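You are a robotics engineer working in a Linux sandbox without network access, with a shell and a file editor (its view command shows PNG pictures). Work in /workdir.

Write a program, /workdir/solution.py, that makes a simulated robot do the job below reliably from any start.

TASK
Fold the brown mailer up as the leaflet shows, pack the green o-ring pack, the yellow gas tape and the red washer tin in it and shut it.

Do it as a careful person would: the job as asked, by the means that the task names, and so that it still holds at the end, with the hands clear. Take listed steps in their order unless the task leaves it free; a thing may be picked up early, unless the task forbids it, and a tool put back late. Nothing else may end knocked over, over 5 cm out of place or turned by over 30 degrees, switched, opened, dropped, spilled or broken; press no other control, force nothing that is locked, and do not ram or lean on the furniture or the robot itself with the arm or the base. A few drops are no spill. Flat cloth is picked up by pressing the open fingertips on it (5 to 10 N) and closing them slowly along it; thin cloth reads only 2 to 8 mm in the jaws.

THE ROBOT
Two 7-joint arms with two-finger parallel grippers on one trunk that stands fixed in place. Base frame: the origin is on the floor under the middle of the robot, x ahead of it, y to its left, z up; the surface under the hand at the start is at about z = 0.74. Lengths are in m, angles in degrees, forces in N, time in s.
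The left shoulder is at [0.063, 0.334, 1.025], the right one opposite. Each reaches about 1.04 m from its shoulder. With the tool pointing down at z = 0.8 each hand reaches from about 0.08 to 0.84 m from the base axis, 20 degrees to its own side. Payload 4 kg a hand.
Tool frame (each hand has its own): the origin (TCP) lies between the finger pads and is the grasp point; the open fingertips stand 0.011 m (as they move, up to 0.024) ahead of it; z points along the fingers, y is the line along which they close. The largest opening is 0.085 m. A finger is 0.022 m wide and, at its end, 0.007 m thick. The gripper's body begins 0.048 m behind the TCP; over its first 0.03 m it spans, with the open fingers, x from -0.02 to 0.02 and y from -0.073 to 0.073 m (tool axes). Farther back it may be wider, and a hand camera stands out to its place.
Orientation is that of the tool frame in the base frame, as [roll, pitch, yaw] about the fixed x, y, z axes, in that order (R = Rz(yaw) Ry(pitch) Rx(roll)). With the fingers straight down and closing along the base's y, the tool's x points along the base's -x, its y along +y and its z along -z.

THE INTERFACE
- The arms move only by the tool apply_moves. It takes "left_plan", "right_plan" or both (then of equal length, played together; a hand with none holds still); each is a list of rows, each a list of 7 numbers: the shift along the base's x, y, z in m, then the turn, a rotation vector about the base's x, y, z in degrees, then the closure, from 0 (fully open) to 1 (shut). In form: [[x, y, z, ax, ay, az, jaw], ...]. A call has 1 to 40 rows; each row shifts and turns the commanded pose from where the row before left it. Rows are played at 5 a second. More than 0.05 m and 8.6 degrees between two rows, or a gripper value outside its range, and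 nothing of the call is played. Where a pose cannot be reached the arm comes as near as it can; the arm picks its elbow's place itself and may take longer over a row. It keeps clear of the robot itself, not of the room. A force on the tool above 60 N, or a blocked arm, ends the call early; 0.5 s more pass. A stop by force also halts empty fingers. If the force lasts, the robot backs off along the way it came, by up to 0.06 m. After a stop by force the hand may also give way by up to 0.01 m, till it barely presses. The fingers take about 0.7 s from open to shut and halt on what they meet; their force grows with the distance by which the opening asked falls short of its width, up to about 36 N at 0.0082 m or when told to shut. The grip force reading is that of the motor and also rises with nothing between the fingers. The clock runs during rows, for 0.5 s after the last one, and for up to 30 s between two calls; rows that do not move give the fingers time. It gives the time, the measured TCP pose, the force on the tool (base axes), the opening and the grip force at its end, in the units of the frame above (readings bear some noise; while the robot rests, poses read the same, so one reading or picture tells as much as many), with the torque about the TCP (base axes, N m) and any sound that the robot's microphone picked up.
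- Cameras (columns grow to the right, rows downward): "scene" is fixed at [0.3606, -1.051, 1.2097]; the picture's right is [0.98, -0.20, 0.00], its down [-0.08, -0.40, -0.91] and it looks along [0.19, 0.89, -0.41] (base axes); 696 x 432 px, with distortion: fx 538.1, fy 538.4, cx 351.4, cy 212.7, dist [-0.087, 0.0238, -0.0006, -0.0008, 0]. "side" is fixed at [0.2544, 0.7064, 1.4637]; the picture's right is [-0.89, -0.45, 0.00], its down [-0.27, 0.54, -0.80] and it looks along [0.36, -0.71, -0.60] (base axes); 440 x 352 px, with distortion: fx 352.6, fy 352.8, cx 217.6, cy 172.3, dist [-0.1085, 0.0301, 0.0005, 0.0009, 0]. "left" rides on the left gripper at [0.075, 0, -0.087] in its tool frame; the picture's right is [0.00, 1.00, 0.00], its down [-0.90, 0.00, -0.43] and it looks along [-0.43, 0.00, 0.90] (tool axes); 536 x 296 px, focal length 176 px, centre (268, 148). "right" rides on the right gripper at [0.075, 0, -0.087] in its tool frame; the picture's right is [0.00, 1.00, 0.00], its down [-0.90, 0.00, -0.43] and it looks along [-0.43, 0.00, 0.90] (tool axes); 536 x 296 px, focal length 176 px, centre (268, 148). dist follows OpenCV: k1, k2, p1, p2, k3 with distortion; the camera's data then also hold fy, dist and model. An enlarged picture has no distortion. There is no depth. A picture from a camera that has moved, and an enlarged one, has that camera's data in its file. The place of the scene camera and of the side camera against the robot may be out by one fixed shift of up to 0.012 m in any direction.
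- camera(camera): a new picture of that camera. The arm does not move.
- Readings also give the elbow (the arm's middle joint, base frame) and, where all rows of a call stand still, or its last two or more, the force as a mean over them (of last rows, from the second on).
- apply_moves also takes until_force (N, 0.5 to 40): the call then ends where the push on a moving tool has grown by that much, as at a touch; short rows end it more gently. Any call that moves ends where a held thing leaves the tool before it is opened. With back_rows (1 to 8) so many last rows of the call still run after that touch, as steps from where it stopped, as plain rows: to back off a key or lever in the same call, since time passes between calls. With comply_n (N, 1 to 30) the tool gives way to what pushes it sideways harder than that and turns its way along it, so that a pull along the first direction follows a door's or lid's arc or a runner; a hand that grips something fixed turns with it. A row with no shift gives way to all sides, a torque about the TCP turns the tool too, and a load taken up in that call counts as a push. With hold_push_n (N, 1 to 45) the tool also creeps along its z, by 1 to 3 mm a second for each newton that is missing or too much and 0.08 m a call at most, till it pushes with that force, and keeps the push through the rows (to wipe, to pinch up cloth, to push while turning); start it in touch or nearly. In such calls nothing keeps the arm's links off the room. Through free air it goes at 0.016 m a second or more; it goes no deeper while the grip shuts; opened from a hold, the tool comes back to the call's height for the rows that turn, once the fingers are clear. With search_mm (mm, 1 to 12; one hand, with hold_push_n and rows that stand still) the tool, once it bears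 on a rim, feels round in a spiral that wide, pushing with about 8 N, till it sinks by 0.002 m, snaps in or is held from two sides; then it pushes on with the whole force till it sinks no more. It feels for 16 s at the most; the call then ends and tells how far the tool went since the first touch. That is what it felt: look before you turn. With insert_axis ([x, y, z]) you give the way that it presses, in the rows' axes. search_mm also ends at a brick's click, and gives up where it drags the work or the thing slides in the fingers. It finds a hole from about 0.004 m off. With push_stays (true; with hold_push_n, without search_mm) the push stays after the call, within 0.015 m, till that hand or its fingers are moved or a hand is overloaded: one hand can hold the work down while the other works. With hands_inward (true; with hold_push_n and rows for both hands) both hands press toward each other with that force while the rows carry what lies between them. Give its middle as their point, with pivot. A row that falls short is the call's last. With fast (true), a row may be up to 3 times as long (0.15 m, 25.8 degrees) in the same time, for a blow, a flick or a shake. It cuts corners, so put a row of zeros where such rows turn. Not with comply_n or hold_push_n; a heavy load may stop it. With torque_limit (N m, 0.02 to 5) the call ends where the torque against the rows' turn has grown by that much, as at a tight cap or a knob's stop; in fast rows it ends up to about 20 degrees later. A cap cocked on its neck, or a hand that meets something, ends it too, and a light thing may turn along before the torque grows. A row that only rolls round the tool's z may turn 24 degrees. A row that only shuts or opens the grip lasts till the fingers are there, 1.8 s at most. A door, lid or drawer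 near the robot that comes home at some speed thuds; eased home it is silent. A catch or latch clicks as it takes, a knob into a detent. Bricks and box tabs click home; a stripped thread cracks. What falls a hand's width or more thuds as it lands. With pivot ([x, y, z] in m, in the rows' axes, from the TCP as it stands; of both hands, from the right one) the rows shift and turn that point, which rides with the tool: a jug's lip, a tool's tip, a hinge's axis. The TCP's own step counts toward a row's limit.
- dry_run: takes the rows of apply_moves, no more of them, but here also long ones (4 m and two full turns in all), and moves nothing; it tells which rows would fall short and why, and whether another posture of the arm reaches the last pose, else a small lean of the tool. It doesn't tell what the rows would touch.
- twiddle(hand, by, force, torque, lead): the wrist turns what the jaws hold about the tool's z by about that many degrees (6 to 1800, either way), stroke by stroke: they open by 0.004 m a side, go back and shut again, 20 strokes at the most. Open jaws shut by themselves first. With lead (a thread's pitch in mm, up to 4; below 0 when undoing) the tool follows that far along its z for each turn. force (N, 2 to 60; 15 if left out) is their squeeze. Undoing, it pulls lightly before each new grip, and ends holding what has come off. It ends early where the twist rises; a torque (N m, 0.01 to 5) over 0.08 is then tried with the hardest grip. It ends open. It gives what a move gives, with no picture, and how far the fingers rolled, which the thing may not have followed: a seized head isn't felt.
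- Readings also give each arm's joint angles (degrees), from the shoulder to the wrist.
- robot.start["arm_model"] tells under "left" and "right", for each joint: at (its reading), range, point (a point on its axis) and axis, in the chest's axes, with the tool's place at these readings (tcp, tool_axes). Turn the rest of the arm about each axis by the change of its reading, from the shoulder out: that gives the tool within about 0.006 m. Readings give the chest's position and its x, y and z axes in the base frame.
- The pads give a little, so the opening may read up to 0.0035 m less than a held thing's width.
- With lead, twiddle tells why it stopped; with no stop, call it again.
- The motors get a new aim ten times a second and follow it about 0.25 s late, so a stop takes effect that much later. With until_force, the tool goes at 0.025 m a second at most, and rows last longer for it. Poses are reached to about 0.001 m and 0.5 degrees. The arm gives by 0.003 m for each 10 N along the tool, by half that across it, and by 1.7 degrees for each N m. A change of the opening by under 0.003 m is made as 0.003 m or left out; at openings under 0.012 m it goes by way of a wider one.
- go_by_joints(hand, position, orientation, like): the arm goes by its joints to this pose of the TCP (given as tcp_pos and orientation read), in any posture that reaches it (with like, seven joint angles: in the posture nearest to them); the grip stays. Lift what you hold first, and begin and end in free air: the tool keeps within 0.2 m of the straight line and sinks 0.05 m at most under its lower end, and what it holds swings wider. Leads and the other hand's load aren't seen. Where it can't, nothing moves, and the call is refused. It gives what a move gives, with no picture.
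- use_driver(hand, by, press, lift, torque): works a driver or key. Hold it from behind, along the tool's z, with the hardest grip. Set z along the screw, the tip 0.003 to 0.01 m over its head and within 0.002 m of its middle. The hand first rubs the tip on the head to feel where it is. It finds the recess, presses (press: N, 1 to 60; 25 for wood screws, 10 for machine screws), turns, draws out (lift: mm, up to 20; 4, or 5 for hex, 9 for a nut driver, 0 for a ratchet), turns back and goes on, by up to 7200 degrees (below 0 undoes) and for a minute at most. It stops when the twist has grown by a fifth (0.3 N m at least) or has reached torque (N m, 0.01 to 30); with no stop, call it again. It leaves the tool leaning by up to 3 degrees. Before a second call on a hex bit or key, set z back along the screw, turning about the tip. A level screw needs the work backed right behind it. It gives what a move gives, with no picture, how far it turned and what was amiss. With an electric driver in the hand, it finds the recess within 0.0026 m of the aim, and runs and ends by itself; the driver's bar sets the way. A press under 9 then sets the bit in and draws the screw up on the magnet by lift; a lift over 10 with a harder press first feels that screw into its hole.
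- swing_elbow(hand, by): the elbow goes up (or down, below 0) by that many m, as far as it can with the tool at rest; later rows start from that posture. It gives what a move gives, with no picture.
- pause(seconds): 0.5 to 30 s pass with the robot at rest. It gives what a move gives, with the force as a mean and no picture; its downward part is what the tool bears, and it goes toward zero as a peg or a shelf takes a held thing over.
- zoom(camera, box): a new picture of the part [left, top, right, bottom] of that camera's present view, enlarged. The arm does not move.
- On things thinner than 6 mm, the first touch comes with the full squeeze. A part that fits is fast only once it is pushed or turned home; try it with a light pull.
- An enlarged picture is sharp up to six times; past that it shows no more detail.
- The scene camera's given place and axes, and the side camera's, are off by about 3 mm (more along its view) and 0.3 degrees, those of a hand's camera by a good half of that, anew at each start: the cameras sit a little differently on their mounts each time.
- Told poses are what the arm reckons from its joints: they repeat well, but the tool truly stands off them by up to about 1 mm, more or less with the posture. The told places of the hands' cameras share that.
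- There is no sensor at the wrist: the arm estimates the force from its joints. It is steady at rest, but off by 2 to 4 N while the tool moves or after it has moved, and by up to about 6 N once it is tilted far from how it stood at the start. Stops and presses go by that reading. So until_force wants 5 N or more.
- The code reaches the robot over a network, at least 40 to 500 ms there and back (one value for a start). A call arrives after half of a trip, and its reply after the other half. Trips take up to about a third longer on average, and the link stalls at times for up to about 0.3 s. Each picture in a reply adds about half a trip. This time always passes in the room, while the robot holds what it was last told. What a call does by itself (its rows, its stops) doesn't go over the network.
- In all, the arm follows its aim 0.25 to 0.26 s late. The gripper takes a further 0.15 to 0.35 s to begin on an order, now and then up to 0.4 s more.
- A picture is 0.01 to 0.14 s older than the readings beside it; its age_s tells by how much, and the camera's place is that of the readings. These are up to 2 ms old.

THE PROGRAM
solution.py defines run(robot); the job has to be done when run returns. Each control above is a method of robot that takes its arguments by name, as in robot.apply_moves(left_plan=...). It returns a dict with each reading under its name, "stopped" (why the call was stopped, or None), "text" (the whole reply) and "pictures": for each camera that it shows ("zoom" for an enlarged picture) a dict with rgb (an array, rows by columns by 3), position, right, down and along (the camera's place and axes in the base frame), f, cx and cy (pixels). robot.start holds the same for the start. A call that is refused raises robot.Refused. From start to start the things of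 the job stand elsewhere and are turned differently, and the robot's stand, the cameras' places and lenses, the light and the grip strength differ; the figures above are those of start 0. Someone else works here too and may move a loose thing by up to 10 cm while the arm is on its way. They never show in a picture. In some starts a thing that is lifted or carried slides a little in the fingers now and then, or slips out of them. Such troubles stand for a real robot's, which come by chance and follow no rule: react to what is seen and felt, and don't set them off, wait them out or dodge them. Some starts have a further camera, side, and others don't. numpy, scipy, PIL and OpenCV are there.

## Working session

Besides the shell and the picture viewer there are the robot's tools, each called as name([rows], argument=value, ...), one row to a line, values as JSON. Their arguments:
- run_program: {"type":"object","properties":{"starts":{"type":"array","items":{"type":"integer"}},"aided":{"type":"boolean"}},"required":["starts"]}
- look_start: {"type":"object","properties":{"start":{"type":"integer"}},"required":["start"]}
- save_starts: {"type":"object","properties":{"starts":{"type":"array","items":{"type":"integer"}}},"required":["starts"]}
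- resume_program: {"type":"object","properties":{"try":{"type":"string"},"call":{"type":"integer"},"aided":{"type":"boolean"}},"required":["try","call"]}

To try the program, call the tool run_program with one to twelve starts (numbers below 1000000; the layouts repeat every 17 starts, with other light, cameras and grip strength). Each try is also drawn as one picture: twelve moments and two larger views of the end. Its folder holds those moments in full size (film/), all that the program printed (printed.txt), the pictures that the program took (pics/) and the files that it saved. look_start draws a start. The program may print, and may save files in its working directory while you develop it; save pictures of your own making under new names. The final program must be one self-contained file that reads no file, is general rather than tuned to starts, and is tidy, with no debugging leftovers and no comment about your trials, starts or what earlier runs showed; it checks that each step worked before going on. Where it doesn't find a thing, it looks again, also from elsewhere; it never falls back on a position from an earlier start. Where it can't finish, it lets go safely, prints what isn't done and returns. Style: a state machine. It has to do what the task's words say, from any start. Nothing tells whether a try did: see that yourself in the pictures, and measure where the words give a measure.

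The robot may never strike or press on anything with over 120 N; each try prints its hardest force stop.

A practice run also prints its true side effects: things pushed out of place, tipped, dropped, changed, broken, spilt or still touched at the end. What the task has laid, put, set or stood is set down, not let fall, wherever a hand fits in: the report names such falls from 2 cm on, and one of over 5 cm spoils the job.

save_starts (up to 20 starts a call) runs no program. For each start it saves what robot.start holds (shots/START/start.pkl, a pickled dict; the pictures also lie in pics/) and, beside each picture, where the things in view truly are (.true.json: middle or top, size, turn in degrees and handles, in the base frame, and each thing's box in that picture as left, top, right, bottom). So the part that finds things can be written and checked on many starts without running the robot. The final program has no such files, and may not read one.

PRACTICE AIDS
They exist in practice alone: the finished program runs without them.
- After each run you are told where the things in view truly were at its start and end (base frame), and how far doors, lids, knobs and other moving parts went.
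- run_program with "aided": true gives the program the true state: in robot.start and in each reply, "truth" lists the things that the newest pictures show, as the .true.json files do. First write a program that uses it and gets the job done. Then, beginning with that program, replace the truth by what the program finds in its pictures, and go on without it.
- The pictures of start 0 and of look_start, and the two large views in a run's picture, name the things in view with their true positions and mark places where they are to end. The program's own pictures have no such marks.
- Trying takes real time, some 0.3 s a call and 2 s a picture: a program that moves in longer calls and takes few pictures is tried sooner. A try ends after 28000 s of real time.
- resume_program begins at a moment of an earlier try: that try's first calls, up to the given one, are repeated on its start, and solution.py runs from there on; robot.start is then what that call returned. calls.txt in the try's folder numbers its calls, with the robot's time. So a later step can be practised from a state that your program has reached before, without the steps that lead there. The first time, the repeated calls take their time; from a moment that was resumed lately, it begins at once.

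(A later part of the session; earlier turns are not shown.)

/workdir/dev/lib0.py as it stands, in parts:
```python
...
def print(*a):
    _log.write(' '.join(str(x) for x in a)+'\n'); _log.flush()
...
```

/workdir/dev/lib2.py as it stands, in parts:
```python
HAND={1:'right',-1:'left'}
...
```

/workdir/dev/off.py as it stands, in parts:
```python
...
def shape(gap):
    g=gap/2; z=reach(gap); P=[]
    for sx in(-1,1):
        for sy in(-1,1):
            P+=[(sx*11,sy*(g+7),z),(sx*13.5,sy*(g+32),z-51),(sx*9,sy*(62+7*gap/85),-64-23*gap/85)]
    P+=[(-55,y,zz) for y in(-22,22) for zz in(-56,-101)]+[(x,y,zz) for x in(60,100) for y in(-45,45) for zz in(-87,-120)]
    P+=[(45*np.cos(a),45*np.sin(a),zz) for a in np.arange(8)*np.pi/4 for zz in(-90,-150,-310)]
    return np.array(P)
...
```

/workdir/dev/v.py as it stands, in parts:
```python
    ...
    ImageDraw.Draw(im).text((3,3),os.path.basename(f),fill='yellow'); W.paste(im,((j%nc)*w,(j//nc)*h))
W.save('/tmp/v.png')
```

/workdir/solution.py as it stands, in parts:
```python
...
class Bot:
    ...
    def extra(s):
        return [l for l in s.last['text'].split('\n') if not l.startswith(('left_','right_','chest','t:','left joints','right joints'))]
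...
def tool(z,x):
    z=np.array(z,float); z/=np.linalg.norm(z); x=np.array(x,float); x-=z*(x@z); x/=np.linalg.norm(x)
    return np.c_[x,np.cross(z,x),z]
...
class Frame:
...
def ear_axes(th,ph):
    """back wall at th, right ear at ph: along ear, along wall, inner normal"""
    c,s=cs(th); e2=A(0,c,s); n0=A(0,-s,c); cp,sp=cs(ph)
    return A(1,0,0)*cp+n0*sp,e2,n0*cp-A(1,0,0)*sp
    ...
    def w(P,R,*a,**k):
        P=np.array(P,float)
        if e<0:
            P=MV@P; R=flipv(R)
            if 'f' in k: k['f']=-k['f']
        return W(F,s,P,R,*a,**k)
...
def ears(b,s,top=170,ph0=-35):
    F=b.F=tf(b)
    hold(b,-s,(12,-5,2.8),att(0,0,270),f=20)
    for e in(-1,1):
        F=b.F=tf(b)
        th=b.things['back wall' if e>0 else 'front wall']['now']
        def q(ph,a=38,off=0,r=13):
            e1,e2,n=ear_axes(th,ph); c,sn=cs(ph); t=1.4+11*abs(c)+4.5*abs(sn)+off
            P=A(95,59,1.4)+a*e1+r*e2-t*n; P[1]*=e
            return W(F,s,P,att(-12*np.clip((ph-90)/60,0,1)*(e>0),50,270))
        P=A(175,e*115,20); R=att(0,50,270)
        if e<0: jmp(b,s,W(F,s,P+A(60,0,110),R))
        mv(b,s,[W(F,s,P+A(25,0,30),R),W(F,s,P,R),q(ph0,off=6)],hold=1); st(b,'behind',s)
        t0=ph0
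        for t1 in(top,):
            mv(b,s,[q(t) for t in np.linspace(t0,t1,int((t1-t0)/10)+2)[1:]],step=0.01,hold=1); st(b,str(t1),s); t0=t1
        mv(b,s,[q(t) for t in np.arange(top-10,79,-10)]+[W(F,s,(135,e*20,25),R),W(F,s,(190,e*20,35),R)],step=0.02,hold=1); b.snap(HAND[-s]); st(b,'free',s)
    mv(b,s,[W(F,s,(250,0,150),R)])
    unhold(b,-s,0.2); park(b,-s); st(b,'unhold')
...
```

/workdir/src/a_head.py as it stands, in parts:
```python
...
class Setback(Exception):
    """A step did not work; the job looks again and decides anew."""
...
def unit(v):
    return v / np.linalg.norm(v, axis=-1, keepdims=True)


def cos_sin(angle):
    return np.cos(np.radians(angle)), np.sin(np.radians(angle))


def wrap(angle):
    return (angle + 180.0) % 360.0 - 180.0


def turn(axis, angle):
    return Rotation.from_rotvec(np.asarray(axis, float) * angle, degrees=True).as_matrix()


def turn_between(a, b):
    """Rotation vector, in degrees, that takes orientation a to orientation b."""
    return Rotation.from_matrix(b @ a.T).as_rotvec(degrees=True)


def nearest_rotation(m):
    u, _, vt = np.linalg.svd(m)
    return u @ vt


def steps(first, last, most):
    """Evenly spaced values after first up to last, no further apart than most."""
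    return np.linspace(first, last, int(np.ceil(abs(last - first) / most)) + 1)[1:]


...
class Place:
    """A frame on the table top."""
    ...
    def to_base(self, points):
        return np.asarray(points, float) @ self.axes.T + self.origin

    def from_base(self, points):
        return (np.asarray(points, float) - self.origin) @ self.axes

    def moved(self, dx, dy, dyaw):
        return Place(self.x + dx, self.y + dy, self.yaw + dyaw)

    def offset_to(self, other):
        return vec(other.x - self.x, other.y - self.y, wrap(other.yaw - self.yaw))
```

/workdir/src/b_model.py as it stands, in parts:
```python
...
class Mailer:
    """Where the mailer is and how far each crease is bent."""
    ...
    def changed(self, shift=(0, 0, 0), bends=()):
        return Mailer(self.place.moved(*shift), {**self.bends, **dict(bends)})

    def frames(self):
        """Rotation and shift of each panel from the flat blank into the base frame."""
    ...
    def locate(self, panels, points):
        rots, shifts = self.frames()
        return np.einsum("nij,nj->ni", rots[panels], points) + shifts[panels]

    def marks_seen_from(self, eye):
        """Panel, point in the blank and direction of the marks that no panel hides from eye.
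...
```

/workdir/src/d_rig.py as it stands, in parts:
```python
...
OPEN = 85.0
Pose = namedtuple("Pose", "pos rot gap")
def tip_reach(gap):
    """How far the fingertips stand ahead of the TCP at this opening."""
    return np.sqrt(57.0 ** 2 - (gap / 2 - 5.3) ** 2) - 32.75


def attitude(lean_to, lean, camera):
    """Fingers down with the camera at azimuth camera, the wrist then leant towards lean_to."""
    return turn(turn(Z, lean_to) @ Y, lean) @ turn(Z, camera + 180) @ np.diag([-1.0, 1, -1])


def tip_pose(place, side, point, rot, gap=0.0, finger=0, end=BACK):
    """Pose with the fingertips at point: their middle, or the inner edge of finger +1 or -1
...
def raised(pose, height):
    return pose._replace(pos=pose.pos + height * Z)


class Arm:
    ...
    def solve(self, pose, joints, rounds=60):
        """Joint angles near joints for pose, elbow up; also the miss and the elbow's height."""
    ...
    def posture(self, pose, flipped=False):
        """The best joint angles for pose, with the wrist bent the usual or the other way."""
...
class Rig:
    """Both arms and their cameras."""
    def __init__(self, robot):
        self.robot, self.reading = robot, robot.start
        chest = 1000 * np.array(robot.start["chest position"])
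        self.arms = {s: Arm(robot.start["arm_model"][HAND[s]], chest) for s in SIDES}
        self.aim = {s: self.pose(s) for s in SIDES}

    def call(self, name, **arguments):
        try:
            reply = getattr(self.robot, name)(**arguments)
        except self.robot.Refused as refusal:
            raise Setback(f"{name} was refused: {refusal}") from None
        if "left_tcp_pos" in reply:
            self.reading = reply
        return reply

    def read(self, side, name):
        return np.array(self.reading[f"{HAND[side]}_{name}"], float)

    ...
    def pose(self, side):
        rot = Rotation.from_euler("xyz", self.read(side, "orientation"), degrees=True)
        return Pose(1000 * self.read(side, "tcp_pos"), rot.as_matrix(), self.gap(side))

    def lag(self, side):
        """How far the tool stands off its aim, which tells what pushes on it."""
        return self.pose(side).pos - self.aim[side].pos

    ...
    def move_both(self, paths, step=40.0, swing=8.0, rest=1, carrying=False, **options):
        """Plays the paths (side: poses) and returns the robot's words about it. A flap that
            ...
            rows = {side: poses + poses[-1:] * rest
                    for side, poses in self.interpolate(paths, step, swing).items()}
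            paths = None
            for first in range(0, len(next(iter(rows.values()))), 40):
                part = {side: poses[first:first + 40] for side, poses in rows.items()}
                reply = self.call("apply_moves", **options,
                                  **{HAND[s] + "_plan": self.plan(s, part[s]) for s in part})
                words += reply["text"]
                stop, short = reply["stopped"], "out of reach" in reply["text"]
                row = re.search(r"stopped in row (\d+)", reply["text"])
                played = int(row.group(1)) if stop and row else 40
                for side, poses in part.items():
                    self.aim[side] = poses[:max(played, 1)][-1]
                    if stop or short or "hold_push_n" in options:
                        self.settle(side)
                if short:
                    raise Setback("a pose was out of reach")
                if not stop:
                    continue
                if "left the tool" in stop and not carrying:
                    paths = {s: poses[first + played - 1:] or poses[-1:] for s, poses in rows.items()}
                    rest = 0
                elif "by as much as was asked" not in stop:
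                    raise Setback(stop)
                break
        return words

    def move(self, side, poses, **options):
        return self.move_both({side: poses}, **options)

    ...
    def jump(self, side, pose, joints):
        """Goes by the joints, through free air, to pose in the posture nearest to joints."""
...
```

```bash
cd /workdir/src; cat > c_vision.py <<'E'

# ----------------------------------------------------------------------------------- seeing

DIRECTIONS = 16
CHANCE = 0.4
MOUNT_SPREAD = vec(1.5, 1.5, 2.0, 0.17, 0.17, 0.17)


def blur(image, sigma):
    return cv2.GaussianBlur(image, (0, 0), sigma)


def disc(diameter):
    return cv2.getStructuringElement(cv2.MORPH_ELLIPSE, (int(diameter) | 1,) * 2)


class View:
    """A picture of a hand's camera. mount is that camera's error of place and aim as far as
    it is known; blockers are balls (x, y, z, radius) that stand for the hands in view."""

    def __init__(self, side, picture, mount, blockers):
        self.side, self.mount, self.blockers = side, mount, blockers
        self.logs = np.log(np.asarray(picture["rgb"], np.float32) + 12)
        self.height, self.width = self.logs.shape[:2]
        self.eye = 1000 * np.array(picture["position"], float)
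        self.axes = nearest_rotation(np.c_[picture["right"], picture["down"], picture["along"]])
        self.focal, self.centre = picture["f"], vec(picture["cx"], picture["cy"]) - 0.5
        self.edges = self.scale = None

    def project(self, points):
        seen = ((points - self.eye) @ self.axes - self.mount[:3]) @ turn(self.mount[3:], 1)
        return self.centre + self.focal * seen[..., :2] / np.maximum(seen[..., 2:], 1)

    def clear(self, points):
        """Which of the points are in the picture and not behind a hand."""
        pixels = self.project(points)
        inside = np.all((pixels > 4) & (pixels < (self.width - 5, self.height - 5)), 1)
        sight, balls = points - self.eye, self.blockers[:, :3] - self.eye
        share = np.clip(sight @ balls.T / np.sum(sight ** 2, 1)[:, None], 0, 1)
        apart = np.linalg.norm(share[..., None] * sight[:, None] - balls, axis=2)
        return inside & np.all(apart > self.blockers[:, 3], 1)

    def find_edges(self, target):
        """How strong an edge or a line each pixel shows, for each direction."""
        self.scale = self.focal / ((target - self.eye) @ self.axes[:, 2])
        across = max(0.9, 1.2 * self.scale)
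        ys, xs = np.mgrid[-12:13, -12:13]
        red, green, blue = cv2.split(self.logs)
        channels = ((red + green + blue) / 3 / 0.05, ((red + green) / 2 - blue) / 0.05)
        self.edges = np.zeros((DIRECTIONS, self.height, self.width), np.float32)
        for k, (c, s) in enumerate(zip(*cos_sin(np.arange(DIRECTIONS) * 180 / DIRECTIONS))):
            n, t = (ys * c - xs * s) / across, (xs * c + ys * s) / (3.3 * across)
            bell = np.exp(-(n ** 2 + t ** 2) / 2)
            line = (n ** 2 - np.sum(n ** 2 * bell) / bell.sum()) * bell
            for kernel in (n * bell, line):
                kernel = (2 * kernel / np.abs(kernel).sum()).astype(np.float32)
                self.edges[k] += sum(cv2.filter2D(channel, -1, kernel) ** 2 for channel in channels)

    def edge_votes(self, pixels, directions, smooth=False):
        """From 0 to 1, how well edges of these directions show at these pixels."""
        layer = np.round(np.arctan2(directions[..., 1], directions[..., 0]) / np.pi * DIRECTIONS)
        xs = np.clip(pixels[..., 0], 0, self.width - 1)
        ys = np.clip(pixels[..., 1], 0, self.height - 1) + layer % DIRECTIONS * self.height
        strength = cv2.remap(self.edges.reshape(-1, self.width), np.atleast_2d(xs).astype(np.float32),
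                             np.atleast_2d(ys).astype(np.float32), cv2.INTER_LINEAR)
        return strength / (1 + strength)

    def from_above(self, grid, height):
        """The picture's log colours on a level grid (xs, ys), and where it shows that grid."""
        points = np.dstack([*np.meshgrid(*grid, indexing="ij"),
                            np.full((len(grid[0]), len(grid[1])), TABLE + height)])
        pixels = self.project(points).astype(np.float32)
        shown = np.all((pixels > 0) & (pixels < (self.width - 1, self.height - 1)), 2)
        return cv2.remap(self.logs, pixels, None, cv2.INTER_LINEAR), shown


def visible_marks(mailer, view, names=None):
    """Panels and blank points of the marks that view shows, their pixels and directions."""
    panels, points, along = mailer.marks_seen_from(view.eye)
    base = mailer.locate(panels, points)
    pixels = view.project(base)
    directions = view.project(mailer.locate(panels, points + along)) - pixels
    keep = view.clear(base) & (np.linalg.norm(directions, axis=1) > 0.3 * view.scale)
    if names is not None:
        keep &= np.isin(panels, [NAMES.index(name) for name in names])
    return panels[keep], points[keep], pixels[keep], unit(directions[keep])


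def support(mailer, views, names=None):
    """The votes of all visible marks (of the named panels) for this state of the mailer."""
    votes = [np.zeros(0)]
    for view in views:
        _, _, pixels, directions = visible_marks(mailer, view, names)
        if len(pixels):
            votes.append(view.edge_votes(pixels, directions)[0])
    return np.concatenate(votes)


def search_place(mailer, views, reach, swing, names=None):
    """The mailer where its edges show best, up to reach and swing from where it was."""
    spacing = max(2.0, reach / 20)
    shifts = np.arange(-reach, reach + 0.1, spacing)
    shifts = np.stack(np.meshgrid(shifts, shifts, 0.0), -1).reshape(-1, 1, 3)
    best = []
    for dyaw in np.arange(-swing, swing + 0.1, spacing / 2):
        turned, score = mailer.changed((0, 0, dyaw)), np.zeros(len(shifts))
        for view in views:
            panels, points, _, directions = visible_marks(turned, view, names)
            if len(panels):
                pixels = view.project(turned.locate(panels, points) + shifts)
                score += np.sum(view.edge_votes(pixels, directions) - CHANCE, 1)
        best.append((score.max(), *shifts[score.argmax(), 0, :2], dyaw))
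    return mailer.changed(max(best)[1:])


def hanging_on(name):
    """This panel and all that it carries."""
    names = [name]
    for other, panel in PANELS.items():
        if panel.parent in names:
            names.append(other)
    return names


def search_bend(mailer, views, name, low, high):
    """The mailer with this crease bent as it shows best."""
    angles = np.arange(low, high + 0.1, 2.0)
    scores = [np.sum(support(mailer.changed(bends={name: angle}), views, hanging_on(name)) - CHANCE)
              for angle in angles]
    return mailer.changed(bends={name: angles[np.argmax(scores)]})


def nearest_edges(mailer, view, reach):
    """For the visible marks: how far (mm) the picture's edge lies beside each, and how surely."""
    panels, points, pixels, directions = visible_marks(mailer, view)
    normals = directions @ np.array([[0, 1.0], [-1, 0]])
    if not len(panels):
        return panels, points, normals, np.zeros(0), np.zeros(0)
    offsets, spacing = np.linspace(-reach, reach, 25, retstep=True)
    votes = view.edge_votes(pixels[:, None] + normals[:, None] * offsets[:, None] * view.scale,
                            directions[:, None])
    left, middle, right = votes[:, :-2], votes[:, 1:-1], votes[:, 2:]
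    worth = middle * (middle > left) * (middle >= right) * np.exp(-(offsets[1:-1] / reach) ** 2)
    pick = np.arange(len(votes)), worth.argmax(1)
    between = (right - left)[pick] / np.maximum(2 * (2 * middle - left - right)[pick], 1e-9)
    found = offsets[1:-1][pick[1]] + spacing * np.clip(between, -0.5, 0.5)
    return panels, points, normals, found, worth[pick] ** 2


def refine(mailer, views, names=(), mounts=()):
    """Fits the place, the named bends and the given mounts (in place) to the edges in view."""
    def beside(state, view, panels, points, normals):
        return np.sum(view.project(state.locate(panels, points)) * normals, 1) / view.scale

    names, free = list(names), 3 + len(names)
    for reach in (5.0, 4.0, 3.0, 2.5, 2.5):
        rows, misses, weights = [], [], []
        nudged = [mailer.changed(0.1 * axis) for axis in np.eye(3)]
        nudged += [mailer.changed(bends={name: mailer.bends[name] + 0.1}) for name in names]
        for view in views:
            *marks, found, sure = nearest_edges(mailer, view, reach)
            now = beside(mailer, view, *marks)
            columns = [beside(state, view, *marks) - now for state in nudged]
            for mount in mounts:
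                for k in range(6):
                    mount[k] += 0.1
                    columns.append(beside(mailer, view, *marks) - now)
                    mount[k] -= 0.1
            rows.append(10 * np.array(columns).T)
            misses.append(found)
            weights.append(sure)
        rows, misses, weights = np.vstack(rows), np.concatenate(misses), np.concatenate(weights)
        stiffness = np.concatenate([np.full(free, 0.02), *[(2 / MOUNT_SPREAD) ** 2 for _ in mounts]])
        pull = stiffness * np.concatenate([np.zeros(free), *mounts])
        change = np.zeros(len(stiffness))
        for _ in range(4):
            weighted = rows.T * weights / (1 + ((misses - rows @ change) / (0.3 * reach)) ** 2)
            change = np.linalg.solve(weighted @ rows + np.diag(stiffness), weighted @ misses - pull)
        mailer = mailer.changed(change[:3], {n: mailer.bends[n] + d for n, d in zip(names, change[3:])})
        for mount, part in zip(mounts, change[free:].reshape(-1, 6)):
            mount += part
    return mailer


def tints(logs, shown):
    """Redness, yellowness and lightness against the table's wood."""
    red, green, blue = cv2.split(logs)
    values = np.dstack([red - green, green - blue, green])
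    lit = shown & (green > np.log(70)) & (red > green) & (green > blue + 0.1)
    return cv2.split(values - np.median(values[lit if lit.any() else ...].reshape(-1, 3), 0))


def brownish(redness, yellowness, lightness):
    """Wood or card."""
    return (np.abs(redness) < 0.17) & (np.abs(yellowness) < 0.2) & (lightness > -1.0)


TABLE_GRID = np.arange(100, 1100, 4.0), np.arange(-760, 760, 4.0)


def footprint(place, grid):
    """The flat blank at place as a mask on a level grid."""
    mask = np.zeros((len(grid[0]), len(grid[1])), np.uint8)
    for panel in PANELS.values():
        cells = (place.to_base(panel.outline)[:, :2] - (grid[0][0], grid[1][0])) / np.diff(grid[0][:2])
        cv2.fillConvexPoly(mask, np.int32(16 * cells[:, ::-1]), 1, shift=4)
    return mask


def find_blank(views):
    """The flat blank, by its card being greyer than the wood and then by its edges."""
    greyer = 0
    for view in views:
        logs, shown = view.from_above(TABLE_GRID, CARD)
        redness, yellowness, lightness = tints(logs, shown)
        brown = (shown & brownish(redness, yellowness, lightness)).astype(np.float32)
        colour = yellowness + redness / 2
        around = blur(colour * brown, 15) / (blur(brown, 15) + 1e-3)
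        greyer += np.where(brown > 0, np.clip(around - colour, -0.06, 0.06),
                           -0.03 * (shown & (lightness > -1.3))).astype(np.float32)
    cells = (4.0 * np.arange(-84, 85),) * 2
    guesses = []
    for yaw in range(-180, 180, 3):
        inside = footprint(Place(0, 0, yaw), cells).astype(np.float32)
        score = cv2.filter2D(greyer, -1, inside - blur(inside, 4), borderType=cv2.BORDER_CONSTANT)
        i, j = np.unravel_index(score.argmax(), score.shape)
        guesses.append((score[i, j], TABLE_GRID[0][i], TABLE_GRID[1][j], yaw))
    places = []
    for _, *numbers in sorted(guesses, reverse=True):
        if len(places) < 3 and all(abs(wrap(numbers[2] - p.yaw)) > 10 for p in places):
            places.append(Place(*numbers))
    for view in views:
        view.find_edges(places[0].origin)
    fits = [refine(search_place(Mailer(place), views, 10, 3), views) for place in places]
    return max(fits, key=lambda mailer: np.sum(support(mailer, views) - CHANCE))


Good = namedtuple("Good", "length width height coloured")
GOODS = {
    "green o-ring pack": Good(70, 44, 16, lambda red, yellow: red < -0.42),
    "yellow gas tape": Good(52, 52, 17, lambda red, yellow: (yellow > 0.4) & (np.abs(red) < 0.25)),
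    "red washer tin": Good(48, 48, 16, lambda red, yellow: (red > 0.3) & (yellow < 0.1)),
}
PACK, TAPE, TIN = GOODS


def rim(name):
    """The outline of one of the goods from above, in its own frame."""
    good = GOODS[name]
    if good.length > good.width:
        return np.array([(1, 1, 0), (-1, 1, 0), (-1, -1, 0), (1, -1, 0)]) * vec(*good[:3]) / 2
    return np.c_[(*cos_sin(np.arange(0, 360, 15)), np.zeros(24))] * good.width / 2


def find_good(name, view, floor=0.0):
    """How well (0 to 1) and where view shows one of the goods lying at the height floor."""
    good, middle = GOODS[name], floor + GOODS[name].height / 2
    grid = np.arange(200, 1000, 2.0), np.arange(-720, 720, 2.0)
    logs, shown = view.from_above(grid, middle)
    redness, yellowness, lightness = tints(logs, shown)
    mask = (shown & good.coloured(redness, yellowness) & (lightness > -1.9)).astype(np.uint8)
    mask = cv2.morphologyEx(mask, cv2.MORPH_CLOSE, disc(5))
    for contour in cv2.findContours(mask, cv2.RETR_LIST, cv2.CHAIN_APPROX_SIMPLE)[0]:
        if cv2.contourArea(contour) < 600:
            cv2.drawContours(mask, [contour], 0, 1, -1)
    mask = cv2.morphologyEx(mask, cv2.MORPH_OPEN, disc(9))
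    corner, best = vec(grid[0][0], grid[1][0]), (0.0, None)
    for contour in cv2.findContours(mask, cv2.RETR_EXTERNAL, cv2.CHAIN_APPROX_SIMPLE)[0]:
        blob = cv2.convexHull(np.float32(contour[:, 0, ::-1] * 2 + corner))
        moments = cv2.moments(blob)
        if not 0.4 < moments["m00"] / (good.length * good.width) < 2.2:
            continue
        for yaw in range(0, 180, 2) if good.length > good.width else (0,):
            place = Place(moments["m10"] / moments["m00"], moments["m01"] / moments["m00"], yaw)
            solid = np.vstack([place.to_base(rim(name) + h * Z) for h in (floor, floor + good.height)])
            sight = solid - view.eye
            shadow = view.eye + sight * (TABLE + middle - view.eye[2]) / sight[:, 2:]
            shadow = cv2.convexHull(np.float32(shadow[:, :2]))
            shared = cv2.intersectConvexConvex(blob, shadow)[0]
            match = shared / (moments["m00"] + cv2.contourArea(shadow) - shared)
            if match > best[0]:
                best = match, place
    return best

E
cd ..; cat > dev/lib.py <<'E'
import sys,glob,json,pickle,time,os
from PIL import Image
exec(''.join(open(f).read() for f in sorted(glob.glob('/workdir/src/[a-e]_*.py'))))
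np.set_printoptions(precision=2,suppress=True,linewidth=200)
NOB=np.array([[0,0,-1e4,1.]])
def overlay(m,v,k=2):
    im=np.clip(np.exp(v.logs)-12,0,255); im=(255*(im/255)**0.8).astype('u1'); im=cv2.resize(im,None,fx=k,fy=k,interpolation=cv2.INTER_CUBIC)
    _,_,px,d=visible_marks(m,v)
    if len(px):
      vt=v.edge_votes(px,d)[0]
      for p,e,t in zip(px,d,vt):
        a=((p-e*1.2+.5)*k-.5)*16; b=((p+e*1.2+.5)*k-.5)*16
        cv2.line(im,tuple(map(int,a)),tuple(map(int,b)),(0,255,255) if t>0.5 else (255,0,255),1,cv2.LINE_AA,4)
    return im
def sheet(ims,nc,path='/tmp/v.png'):
    ims=list(ims)+[ims[0]*0]*(-len(ims)%nc)
    Image.fromarray(np.vstack([np.hstack(ims[i:i+nc]) for i in range(0,len(ims),nc)])).save(path)
E
cat > dev/t1.py <<'E'
exec(open('/workdir/dev/lib.py').read())
for k in range(17):
    s=pickle.load(open(f'/workdir/shots/{k}/start.pkl','rb')); T={}
    for f in glob.glob(f'/workdir/shots/{k}/pics/*.true.json'):
        for x in json.load(open(f))['things']: T[x['name']]=x
    views=[View(sd,s['pictures'][HAND[sd]],np.zeros(6),NOB) for sd in SIDES]
    t=time.time(); m=find_blank(views); t=time.time()-t
    tr=lambda n:Place(*np.array(T[n]['centre'][:2])*1000,T[n]['yaw'])
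    o=f'{k} {t:.1f}s {tr("brown mailer").offset_to(m.place)} sup {support(m,views).mean():.2f}/{len(support(m,views))}'
    t=time.time()
    for n in GOODS:
        q,p=max((find_good(n,v) for v in views),key=lambda r:r[0])
        d=tr(n).offset_to(p) if p else np.zeros(3); o+=f' | {q:.2f} {d[0]:.0f},{d[1]:.0f}'+(f',{wrap(2*d[2])/2:.0f}' if n==PACK else '')
    print(o,'%.1fs'%(time.time()-t))
E
python3 dev/t1.py
```

```text
0 1.9s [-1.   -3.63 -0.16] sup 0.70/822 | 0.89 -0,-1,-2 | 0.91 1,-2 | 0.85 7,-1 0.2s
1 1.9s [-2.32 -1.08  0.26] sup 0.68/822 | 0.81 -2,-1,9 | 0.86 3,-1 | 0.86 1,3 0.2s
2 2.0s [-0.29  1.34 -0.07] sup 0.62/822 | 0.79 0,-1,-8 | 0.89 0,-3 | 0.75 1,6 0.2s
3 2.1s [ 1.08 -3.62  0.28] sup 0.64/822 | 0.82 5,-2,3 | 0.88 3,-4 | 0.90 3,1 0.2s
4 1.9s [2.46 2.42 0.03] sup 0.73/822 | 0.89 6,2,0 | 0.86 6,-2 | 0.93 5,8 0.2s
5 1.9s [-0.6   1.94 -0.24] sup 0.68/634 | 0.92 -0,-0,-1 | 0.52 11,2 | 0.63 3,-3 0.2s
6 1.9s [-0.67 -0.89  0.02] sup 0.70/822 | 0.84 -2,2,10 | 0.92 1,1 | 0.90 1,2 0.2s
7 1.8s [ 4.37 -3.19  0.22] sup 0.71/761 | 0.85 1,-2,2 | 0.94 4,-0 | 0.84 8,1 0.2s
8 1.8s [0.04 1.89 0.56] sup 0.62/814 | 0.83 -0,3,-6 | 0.68 6,-0 | 0.00 0,0 0.2s
9 1.9s [ 1.37 -2.23 -0.02] sup 0.69/822 | 0.84 3,-8,-3 | 0.90 4,-3 | 0.39 -4,9 0.2s
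10 2.1s [-2.49 -1.3   0.32] sup 0.65/822 | 0.77 -1,-2,11 | 0.85 2,1 | 0.85 -0,2 0.2s
11 1.8s [-1.32 -0.06 -0.05] sup 0.71/764 | 0.83 -2,-1,-1 | 0.96 1,-1 | 0.86 1,1 0.2s
12 1.8s [-1.15 -1.35  0.15] sup 0.60/822 | 0.79 -4,-2,8 | 0.77 -2,-2 | 0.88 5,4 0.2s
13 1.9s [-0.64 -3.8  -0.14] sup 0.69/822 | 0.63 5,0,6 | 0.77 2,-3 | 0.85 2,1 0.2s
14 2.1s [-4.98 -0.95 -0.1 ] sup 0.73/805 | 0.84 -1,1,4 | 0.96 2,0 | 0.88 -0,4 0.2s
15 1.9s [ 3.74 -2.38  0.1 ] sup 0.64/762 | 0.80 0,0,4 | 0.74 5,-0 | 0.90 2,1 0.2s
16 1.9s [-2.61  3.63 -0.41] sup 0.70/818 | 0.80 0,0,-7 | 0.86 0,1 | 0.81 3,1 0.2s
```

```bash
cd /workdir/src; cat >> d_rig.py <<'E'
    def blockers(self):
        """Balls (x, y, z, radius) that cover both hands."""
        balls = []
        for side in SIDES:
            pos, rot, gap = self.pose(side)
            tip, half = tip_reach(gap), gap / 2
            own = [(0, 0, z, 46) for z in range(-95, -340, -40)] + [(0, 0, -62, 30)]
            for s in (1, -1):
                own += [(0, s * (half + 4), tip - back, 16) for back in (8, 20, 32)]
                own += [(0, s * (half + 16), tip - 52, 23), (0, s * (half / 2 + 32), -56, 28)]
            own = np.array(own, float)
            balls.append(np.c_[pos + own[:, :3] @ rot.T, own[:, 3]])
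        return np.vstack(balls)

    def view(self, side, around=None):
        """A new picture of that hand's camera, enlarged to the points around if given."""
        if around is None:
            picture = self.call("camera", camera=HAND[side])["pictures"][HAND[side]]
        else:
            lens, (pos, rot, _) = self.lenses[side], self.pose(side)
            seen = ((around - pos) @ rot - lens.eye) @ lens.axes
            pixels = lens.centre + lens.focal * seen[:, :2] / np.maximum(seen[:, 2:], 20)
            size = vec(lens.width, lens.height)
            low, high = np.clip(pixels.min(0) - 10, 0, size), np.clip(pixels.max(0) + 10, 0, size)
            half = size / 2 * np.clip(np.max((high - low) / size), 0.25, 1)
            middle = np.clip((low + high) / 2, half, size - half)
            box = [int(x) for x in (*(middle - half), *(middle + half))]
            picture = self.call("zoom", camera=HAND[side], box=box)["pictures"]["zoom"]
        return View(side, picture, self.mounts[side], self.blockers())

    def lens(self, side):
        """That hand's camera in the frame of its tool."""
        lens, (pos, rot, _) = self.view(side), self.pose(side)
        lens.eye, lens.axes = (lens.eye - pos) @ rot, rot.T @ lens.axes
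        return lens

E
python3 - <<'E'
s=open('d_rig.py').read()
s=s.replace("""        self.aim = {s: self.pose(s) for s in SIDES}

""","""        self.aim = {s: self.pose(s) for s in SIDES}
        self.mounts = {s: np.zeros(6) for s in SIDES}
        self.lenses = {s: self.lens(s) for s in SIDES}

""")
open('d_rig.py','w').write(s)
s=open('c_vision.py').read()
s=s.replace("""    return (np.abs(redness) < 0.17) & (np.abs(yellowness) < 0.2) & (lightness > -1.0)
""","""    return (np.abs(redness) < 0.22) & (np.abs(redness + yellowness + 0.05) < 0.35) & (lightness > -1.0)
""")
s=s.replace('''Good = namedtuple''','''def table_map(views):
    """Masks on TABLE_GRID: where there is bare wood or card, and where something else was seen."""
    bare, seen = False, False
    for view in views:
        logs, shown = view.from_above(TABLE_GRID, 0)
        redness, yellowness, lightness = tints(logs, shown)
        bare = bare | (shown & brownish(redness, yellowness, lightness))
        seen = seen | (shown & (lightness > -1.0))
    bare = cv2.morphologyEx(bare.astype(np.uint8), cv2.MORPH_CLOSE, disc(7)) > 0
    return bare, seen & ~bare


Good = namedtuple''')
open('c_vision.py','w').write(s)
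E
cat > e_job.py <<'E'

# ---------------------------------------------------------------------------------- the job

BASE = Place(0, 0, 0)
HOME = Place(530, 0, -90)
PARK = {s: Pose(vec(440, -300 * s, 1020), attitude(0, 0, 180), 0.0) for s in SIDES}
LOOKOUT = {s: Pose(vec(395, -260 * s, 1145), attitude(180, 15, 180), 0.0) for s in SIDES}
CELLS = np.dstack([*np.meshgrid(*TABLE_GRID, indexing="ij"),
                   np.full([len(axis) for axis in TABLE_GRID], TABLE)])


def room_around(mask):
    """For each cell of TABLE_GRID the distance to the nearest one in mask."""
    return 4.0 * cv2.distanceTransform((~mask).astype(np.uint8), cv2.DIST_L2, 5)


def cell_of(place):
    return tuple(np.abs(axis - value).argmin() for axis, value in zip(TABLE_GRID, (place.x, place.y)))


def radius_of(name):
    return np.linalg.norm(rim(name), axis=1).max()


def work_zone():
    """Where the hands come down low while they fold the mailer at HOME."""
    u, v, _ = np.abs(HOME.from_base(CELLS)).transpose(2, 0, 1)
    return ((u < 380) & (v < 75)) | ((u < 290) & (v < 150)) | (footprint(HOME, TABLE_GRID) > 0)


def way_home(place, clutter):
    """The places through which the blank is dragged to HOME clear of clutter, and what it sweeps."""
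    ways = []
    spin = wrap(HOME.yaw - place.yaw)
    for dx, dy in ((0, 0), (0, -40), (-30, -80), (0, 40)):
        for by in (spin, spin - 360 * np.sign(spin)):
            pivot = Place(HOME.x + dx, HOME.y + dy, place.yaw)
            if (dx, dy, by) == (0, 0, spin) and abs(by) < 45:
                stops = [pivot.moved(0, 0, by)]
            else:
                stops = [pivot] + [pivot.moved(0, 0, a) for a in steps(0, by, 75)] + [HOME]
            swept, last = 0, place
            for stop in stops:
                for share in np.linspace(0, 1, 16):
                    swept |= footprint(last.moved(*(share * last.offset_to(stop))), TABLE_GRID)
                last = stop
            near = np.sum(clutter & (room_around(swept > 0) < 25))
            ways.append((near + abs(by) / 10 + np.hypot(dx, dy) / 20 + len(stops), stops, swept > 0))
    return min(ways, key=lambda way: way[0])[1:]


class Job:
    """The state machine. Each state does one step, checks it and returns the next state."""

    def __init__(self, robot):
        self.rig = Rig(robot)
        self.mailer = None
        self.goods = {}
        self.bare = self.clutter = None

    # ---- moves and looks that all states share

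    def tip(self, side, point, rot, gap=0.0, finger=0, end=BACK):
        return tip_pose(self.mailer.place, side, point, rot, gap, finger, end)

    def reorient(self, side, pose, flipped=False):
        """At the parking place, takes up the posture from which a straight move leads to pose."""
        rig, arm = self.rig, self.rig.arms[side]
        rig.move(side, [rig.aim[side]._replace(pos=PARK[side].pos)])
        ready = Pose(PARK[side].pos, pose.rot, pose.gap)
        joints = arm.solve(ready, arm.posture(pose, flipped)[0])[0]
        if np.abs(joints - rig.read(side, "joint angles")).max() > 12:
            rig.jump(side, ready, joints)
        rig.move(side, [ready])

    def park(self, *sides):
        for side in sides:
            aim = self.rig.aim[side]
            if (np.linalg.norm(aim.pos - PARK[side].pos) > 1 or aim.gap > 0
                    or np.linalg.norm(turn_between(aim.rot, PARK[side].rot)) > 1):
                self.reorient(side, PARK[side])

    def outline(self):
        rots, shifts = self.mailer.frames()
        return np.vstack([panel.outline @ rot.T + shift
                          for panel, rot, shift in zip(PANELS.values(), rots, shifts)])

    def close_views(self, sides=SIDES):
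        views = [self.rig.view(side, self.outline()) for side in sides]
        for view in views:
            view.find_edges(self.mailer.place.origin)
        return views

    # ---- finding things and making room

    def survey(self):
        """Finds the blank and the goods, from further places if need be."""
        self.goods = {}
        for shift in ((0, 0, 0), (90, 0, 0), (0, 130, -40), (60, -90, -60)):
            self.rig.move_both({s: [LOOKOUT[s]._replace(pos=LOOKOUT[s].pos + vec(1, -s, 1) * shift)]
                                for s in SIDES}, rest=2)
            views = [self.rig.view(side) for side in SIDES]
            self.mailer = find_blank(views)
            self.bare, self.clutter = table_map(views)
            for name in GOODS:
                match, place = max((find_good(name, view) for view in views), key=lambda f: f[0])
                if match > 0.65:
                    self.goods[name] = place
            votes = support(self.mailer, views)
            if len(votes) > 200 and votes.mean() > 0.5 and len(self.goods) == len(GOODS):
                return self.make_room
        raise Setback("the blank or one of the goods is not to be seen")

    def make_room(self):
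        """Moves one of the goods out of the way of the blank and the hands, or else the blank."""
        clutter = self.clutter & (CELLS[..., 0] > 460)
        for place in self.goods.values():
            clutter &= np.linalg.norm(CELLS - place.origin, axis=2) > 60
        stops, swept = way_home(self.mailer.place, clutter)
        room = room_around(swept | work_zone())
        for name, place in self.goods.items():
            if room[cell_of(place)] < radius_of(name) + 10:
                self.put_aside(name, room)
                return self.survey
        off = np.abs(self.mailer.place.offset_to(HOME))
        if np.all(off < (6, 8, 2)):
            return self.calibrate
        for stop in stops:
            if np.any(np.abs(self.mailer.place.offset_to(stop)) > (6, 8, 2)):
                self.drag(stop)
        return self.survey

    def drag(self, goal):
        """Presses both hands' fingertips on the blank and slides it to goal."""
        rig, start = self.rig, self.mailer.place
        way = start.offset_to(goal)
        spots = {s: turn(Z, -start.yaw - way[2] / 2) @ vec(0, -115 * s, CARD) for s in SIDES}

        def press(place, side, height=0.0):
            return tip_pose(BASE, RIGHT, BASE.from_base(place.to_base(spots[side])) + height * Z,
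                            attitude(0, 0, 180))

        rig.move_both({s: [press(start, s, 60), press(start, s, 4)] for s in SIDES})
        rig.move_both({s: [rig.aim[s]] for s in SIDES}, rest=8, hold_push_n=8)
        depth = {s: rig.aim[s].pos[2] - press(start, s).pos[2] for s in SIDES}
        rig.move_both({s: [press(start.moved(*(share * way)), s, depth[s]) for share in steps(0, 1, 0.1)]
                       for s in SIDES}, step=12, swing=4, rest=2, hold_push_n=8)
        rig.move_both({s: [raised(rig.aim[s], 60)] for s in SIDES})
        self.mailer = Mailer(goal)

    # ---- handling the goods

    def grips(self, name, place, lean, headings):
        """Poses that hold one of the goods at place, with the camera at each of the headings."""
        height = 5.5 if lean else 4.0
        return [tip_pose(Place(place.x, place.y, heading), RIGHT, (0, 0, height),
                         attitude(0, lean, 0), GOODS[name].width)._replace(gap=OPEN)
                for heading in headings]

    def put_aside(self, name, room):
        raise NotImplementedError

    def calibrate(self):
        return None


def run(robot):
    job = Job(robot)
    state = job.survey
    while state:
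        state = state()
E
cd ..; cat > dev/debug.py <<'E'

# ======== dev hooks
import pickle, time, base64, traceback
from PIL import Image
np.set_printoptions(precision=1,suppress=True,linewidth=200)
_log=open('log.txt','w')
def print(*a): _log.write(' '.join(' '.join(str(x) for x in a).split())+'\n'); _log.flush()
class D: n=0; fresh={}; things={}; k=0; t0=time.time(); views=[]
TN={'outer':'outer wall','top':'wall top','inner':'inner wall','wing':'lid wing'}
def tname(n):
    p=n.split(); return 'tuck flap' if n=='tuck' else (p[0]+' '+TN[p[1]] if p[-1] in TN else n)
def short(n): return ''.join(w[0] for w in n.split()) if ' ' in n else n
_call=Rig.call
def call(self,name,**k):
    D.n+=1
    try: r=_call(self,name,**k)
    except Setback: D.n-=1; raise
    if 'truth' in r: D.fresh={t['name'].replace('brown mailer ',''):t for t in r['truth']}; D.things.update(D.fresh)
    x=[l[:170] for l in r['text'].split('\n') if l.startswith(('stopped','heard')) and 'by as much as was asked' not in l or 'out of reach' in l]
    if x: print(f'#{D.n} {name}',x)
    return r
Rig.call=call
_view=Rig.view
def view(self,side,around=None):
    v=_view(self,side,around); D.k+=1
    pickle.dump(dict(side=side,rgb=np.uint8(np.exp(v.logs)-11.5),position=v.eye/1000,right=v.axes[:,0],down=v.axes[:,1],along=v.axes[:,2],f=v.focal,cx=v.centre[0]+.5,cy=v.centre[1]+.5,blockers=v.blockers,mount=v.mount.copy(),truth=dict(D.fresh),things=dict(D.things),n=D.n),open(f'v{D.n:03d}.pkl','wb'))
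    return v
Rig.view=view
def true_place(T=None):
    T=T or D.fresh; m=T.get('brown mailer')
    if not m: return None
    P=Place(m['centre'][0]*1000,m['centre'][1]*1000,m['yaw']); a=[(0,0)]; b=[(P.x,P.y)]
    for n,f in (('front wall',(0,-59)),('back wall',(0,59)),('right outer wall',(98,0)),('left outer wall',(-98,0))):
        if n in T: a.append(f); b.append(np.array(T[n]['pivot'][:2])*1000)
    for sd,h in HAND.items():
        if h+' inner wall' in T and abs(T.get(h+' outer wall',{'now':9})['now'])<0.5 and abs(T.get(h+' wall top',{'now':0})['now'])<1: a.append((174*sd,0)); b.append(np.array(T[h+' inner wall']['pivot'][:2])*1000)
    a=np.array(a,float)@[1,1j]; b=np.array(b)@[1,1j]
    z=np.sum(np.conj(a-a.mean())*(b-b.mean()))+100**2*np.exp(1j*np.radians(m['yaw'])); z/=abs(z); c=b.mean()-z*a.mean()
    return Place(c.real,c.imag,np.degrees(np.angle(z)))
def report(job,tag,hands=()):
    o=f'#{D.n} t={job.rig.reading["t"]:.0f}/{time.time()-D.t0:.0f} {tag}'
    for s in hands: o+=f' {HAND[s][0].upper()} lag={job.rig.lag(s)@HOME.axes} F={job.rig.read(s,"ft_force")@HOME.axes} g={job.rig.gap(s):.1f}'
    tp=true_place()
    if job.mailer:
        o+=f' at={HOME.offset_to(job.mailer.place)}'
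        if tp: o+=f' err={tp.offset_to(job.mailer.place)}'
        for n in NAMES[1:]:
            t=D.fresh.get(tname(n)); e=job.mailer.bends[n]
            if t and abs(t['now']-e)>2.5: o+=f' {short(n)}={e:.0f}/{t["now"]:.0f}!'
            elif t and n in D.watch: o+=f' {short(n)}={t["now"]:.0f}'
    print(o)
D.watch=()
def goods_err(job):
    return ' '.join(f'{n[:3]}@{p.x:.0f},{p.y:.0f}'+(' e=%s'%(Place(*np.array(D.things[n]['centre'][:2])*1000,D.things[n]['yaw']).offset_to(p)[:2]) if n in D.things else '') for n,p in job.goods.items())
def checkpoint(job,state):
    keep={k:v for k,v in vars(job).items() if k!='rig'}
    def flat(x):
        if isinstance(x,Place): return ('Place',x.x,x.y,x.yaw)
        if isinstance(x,Mailer): return ('Mailer',flat(x.place),x.bends)
        if isinstance(x,Pose): return ('Pose',*x)
        if isinstance(x,dict): return {k:flat(v) for k,v in x.items()}
        if callable(x): return ('Method',x.__name__)
        return x
    pickle.dump(dict(job=flat(keep),state=state.__name__,aim=flat(job.rig.aim),mounts=job.rig.mounts,model=D.model,n=D.n),open(f'c{D.n:03d}.pkl','wb'))
def restore(robot,c):
    def back(x):
        if isinstance(x,dict): return {k:back(v) for k,v in x.items()}
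        if isinstance(x,tuple) and x and isinstance(x[0],str):
            if x[0]=='Place': return Place(*x[1:])
            if x[0]=='Mailer': return Mailer(back(x[1]),x[2])
            if x[0]=='Pose': return Pose(*x[1:])
            if x[0]=='Method': return getattr(job,x[1])
        return x
    robot.start['arm_model']=c['model']; D.n=c['n']
    if 'left_tcp_pos' not in robot.start: robot.start.update(robot.pause(seconds=0.5)); D.n+=1
    job=Job(robot); vars(job).update(back(c['job'])); job.rig.aim=back(c['aim']); job.rig.mounts=c['mounts']
    return job,getattr(job,c['state'])
def snap(job,name,half=250,cam='scene'):
    if not hasattr(D,cam): setattr(D,cam,job.rig.call('camera',camera=cam)['pictures'][cam])
    c=getattr(D,cam); d=job.mailer.place.to_base((0,0,70))/1000-c['position']; z=d@c['along']; H,W=c['rgb'].shape[:2]
    x,y=c['cx']+c['f']*(d@c['right'])/z,c['cy']+c['f']*(d@c['down'])/z; w=half/1000*c['f']/z
    Image.fromarray(job.rig.call('zoom',camera=cam,box=[int(t) for t in(max(0,x-w),max(0,y-w*H/W),min(W,x+w),min(H,y+w*H/W))])['pictures']['zoom']['rgb']).save(name+'.png')
RESUME=None; UNTIL=()
def run(robot):
    try:
        if RESUME: job,state=restore(robot,pickle.loads(base64.b64decode(RESUME)))
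        else: job=Job(robot); state=job.survey
        D.model=robot.start['arm_model']; D.job=job
        while state and state.__name__ not in UNTIL:
            name=state.__name__
            state=job.step(state) if hasattr(job,'step') else state()
            report(job,name+' -> '+(state.__name__ if state else 'END'))
            if name=='survey': print('   ',goods_err(job))
            if state: checkpoint(job,state)
    except Exception: print(traceback.format_exc()[-900:])
E
cat > dev/b.py <<'E'
"""b.py [--resume run call] [--until a,b] [extra.py]: builds a dev solution.py"""
import sys,glob,base64,py_compile
a=sys.argv[1:]; s=''.join(open(f).read() for f in sorted(glob.glob('/workdir/src/[a-e]_*.py')))
if '--final' not in a:
  s+=open('/workdir/dev/debug.py').read()
  while a:
    x=a.pop(0)
    if x=='--resume':
        d=glob.glob('/workdir/runs/'+a.pop(0)+'*')[0]; s+='RESUME=%r\n'%base64.b64encode(open(d+'/c%03d.pkl'%int(a.pop(0)),'rb').read())
    elif x=='--until': s+='UNTIL=%r\n'%(tuple(a.pop(0).split(',')),)
    else: s+=open('/workdir/dev/'+x).read()
open('/workdir/solution.py','w').write(s); py_compile.compile('/workdir/solution.py',doraise=True)
E
cat > dev/x1.py <<'E'
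def put_aside(self,name,room): raise NotImplementedError
def make_room(self):
    stops,swept=way_home(self.mailer.place,self.clutter&(CELLS[...,0]>760)); print([(round(p.x),round(p.y),round(p.yaw)) for p in stops])
    if np.all(np.abs(self.mailer.place.offset_to(HOME))<(6,8,2)): return self.calibrate
    for stop in stops:
        if np.any(np.abs(self.mailer.place.offset_to(stop))>(6,8,2)): self.drag(stop); report(self,'drag')
    return self.survey
Job.make_room=make_room
def calibrate(self):
    self.park(*SIDES); v=self.close_views(); report(self,'park')
    for az,P,ln in((0,(150,0,320),10),(90,(170,100,300),0),(180,(110,0,300),0)):
        for s in SIDES:
            p=tip_pose(HOME,s,P,attitude(az,ln,az)); self.reorient(s,p); self.rig.move(s,[p],rest=2); self.close_views([s]); report(self,'cal')
            if az==180: self.rig.move(s,[p._replace(pos=PARK[s].pos)])
Job.calibrate=calibrate
E
python3 dev/b.py x1.py
```

```text
(no output)
```

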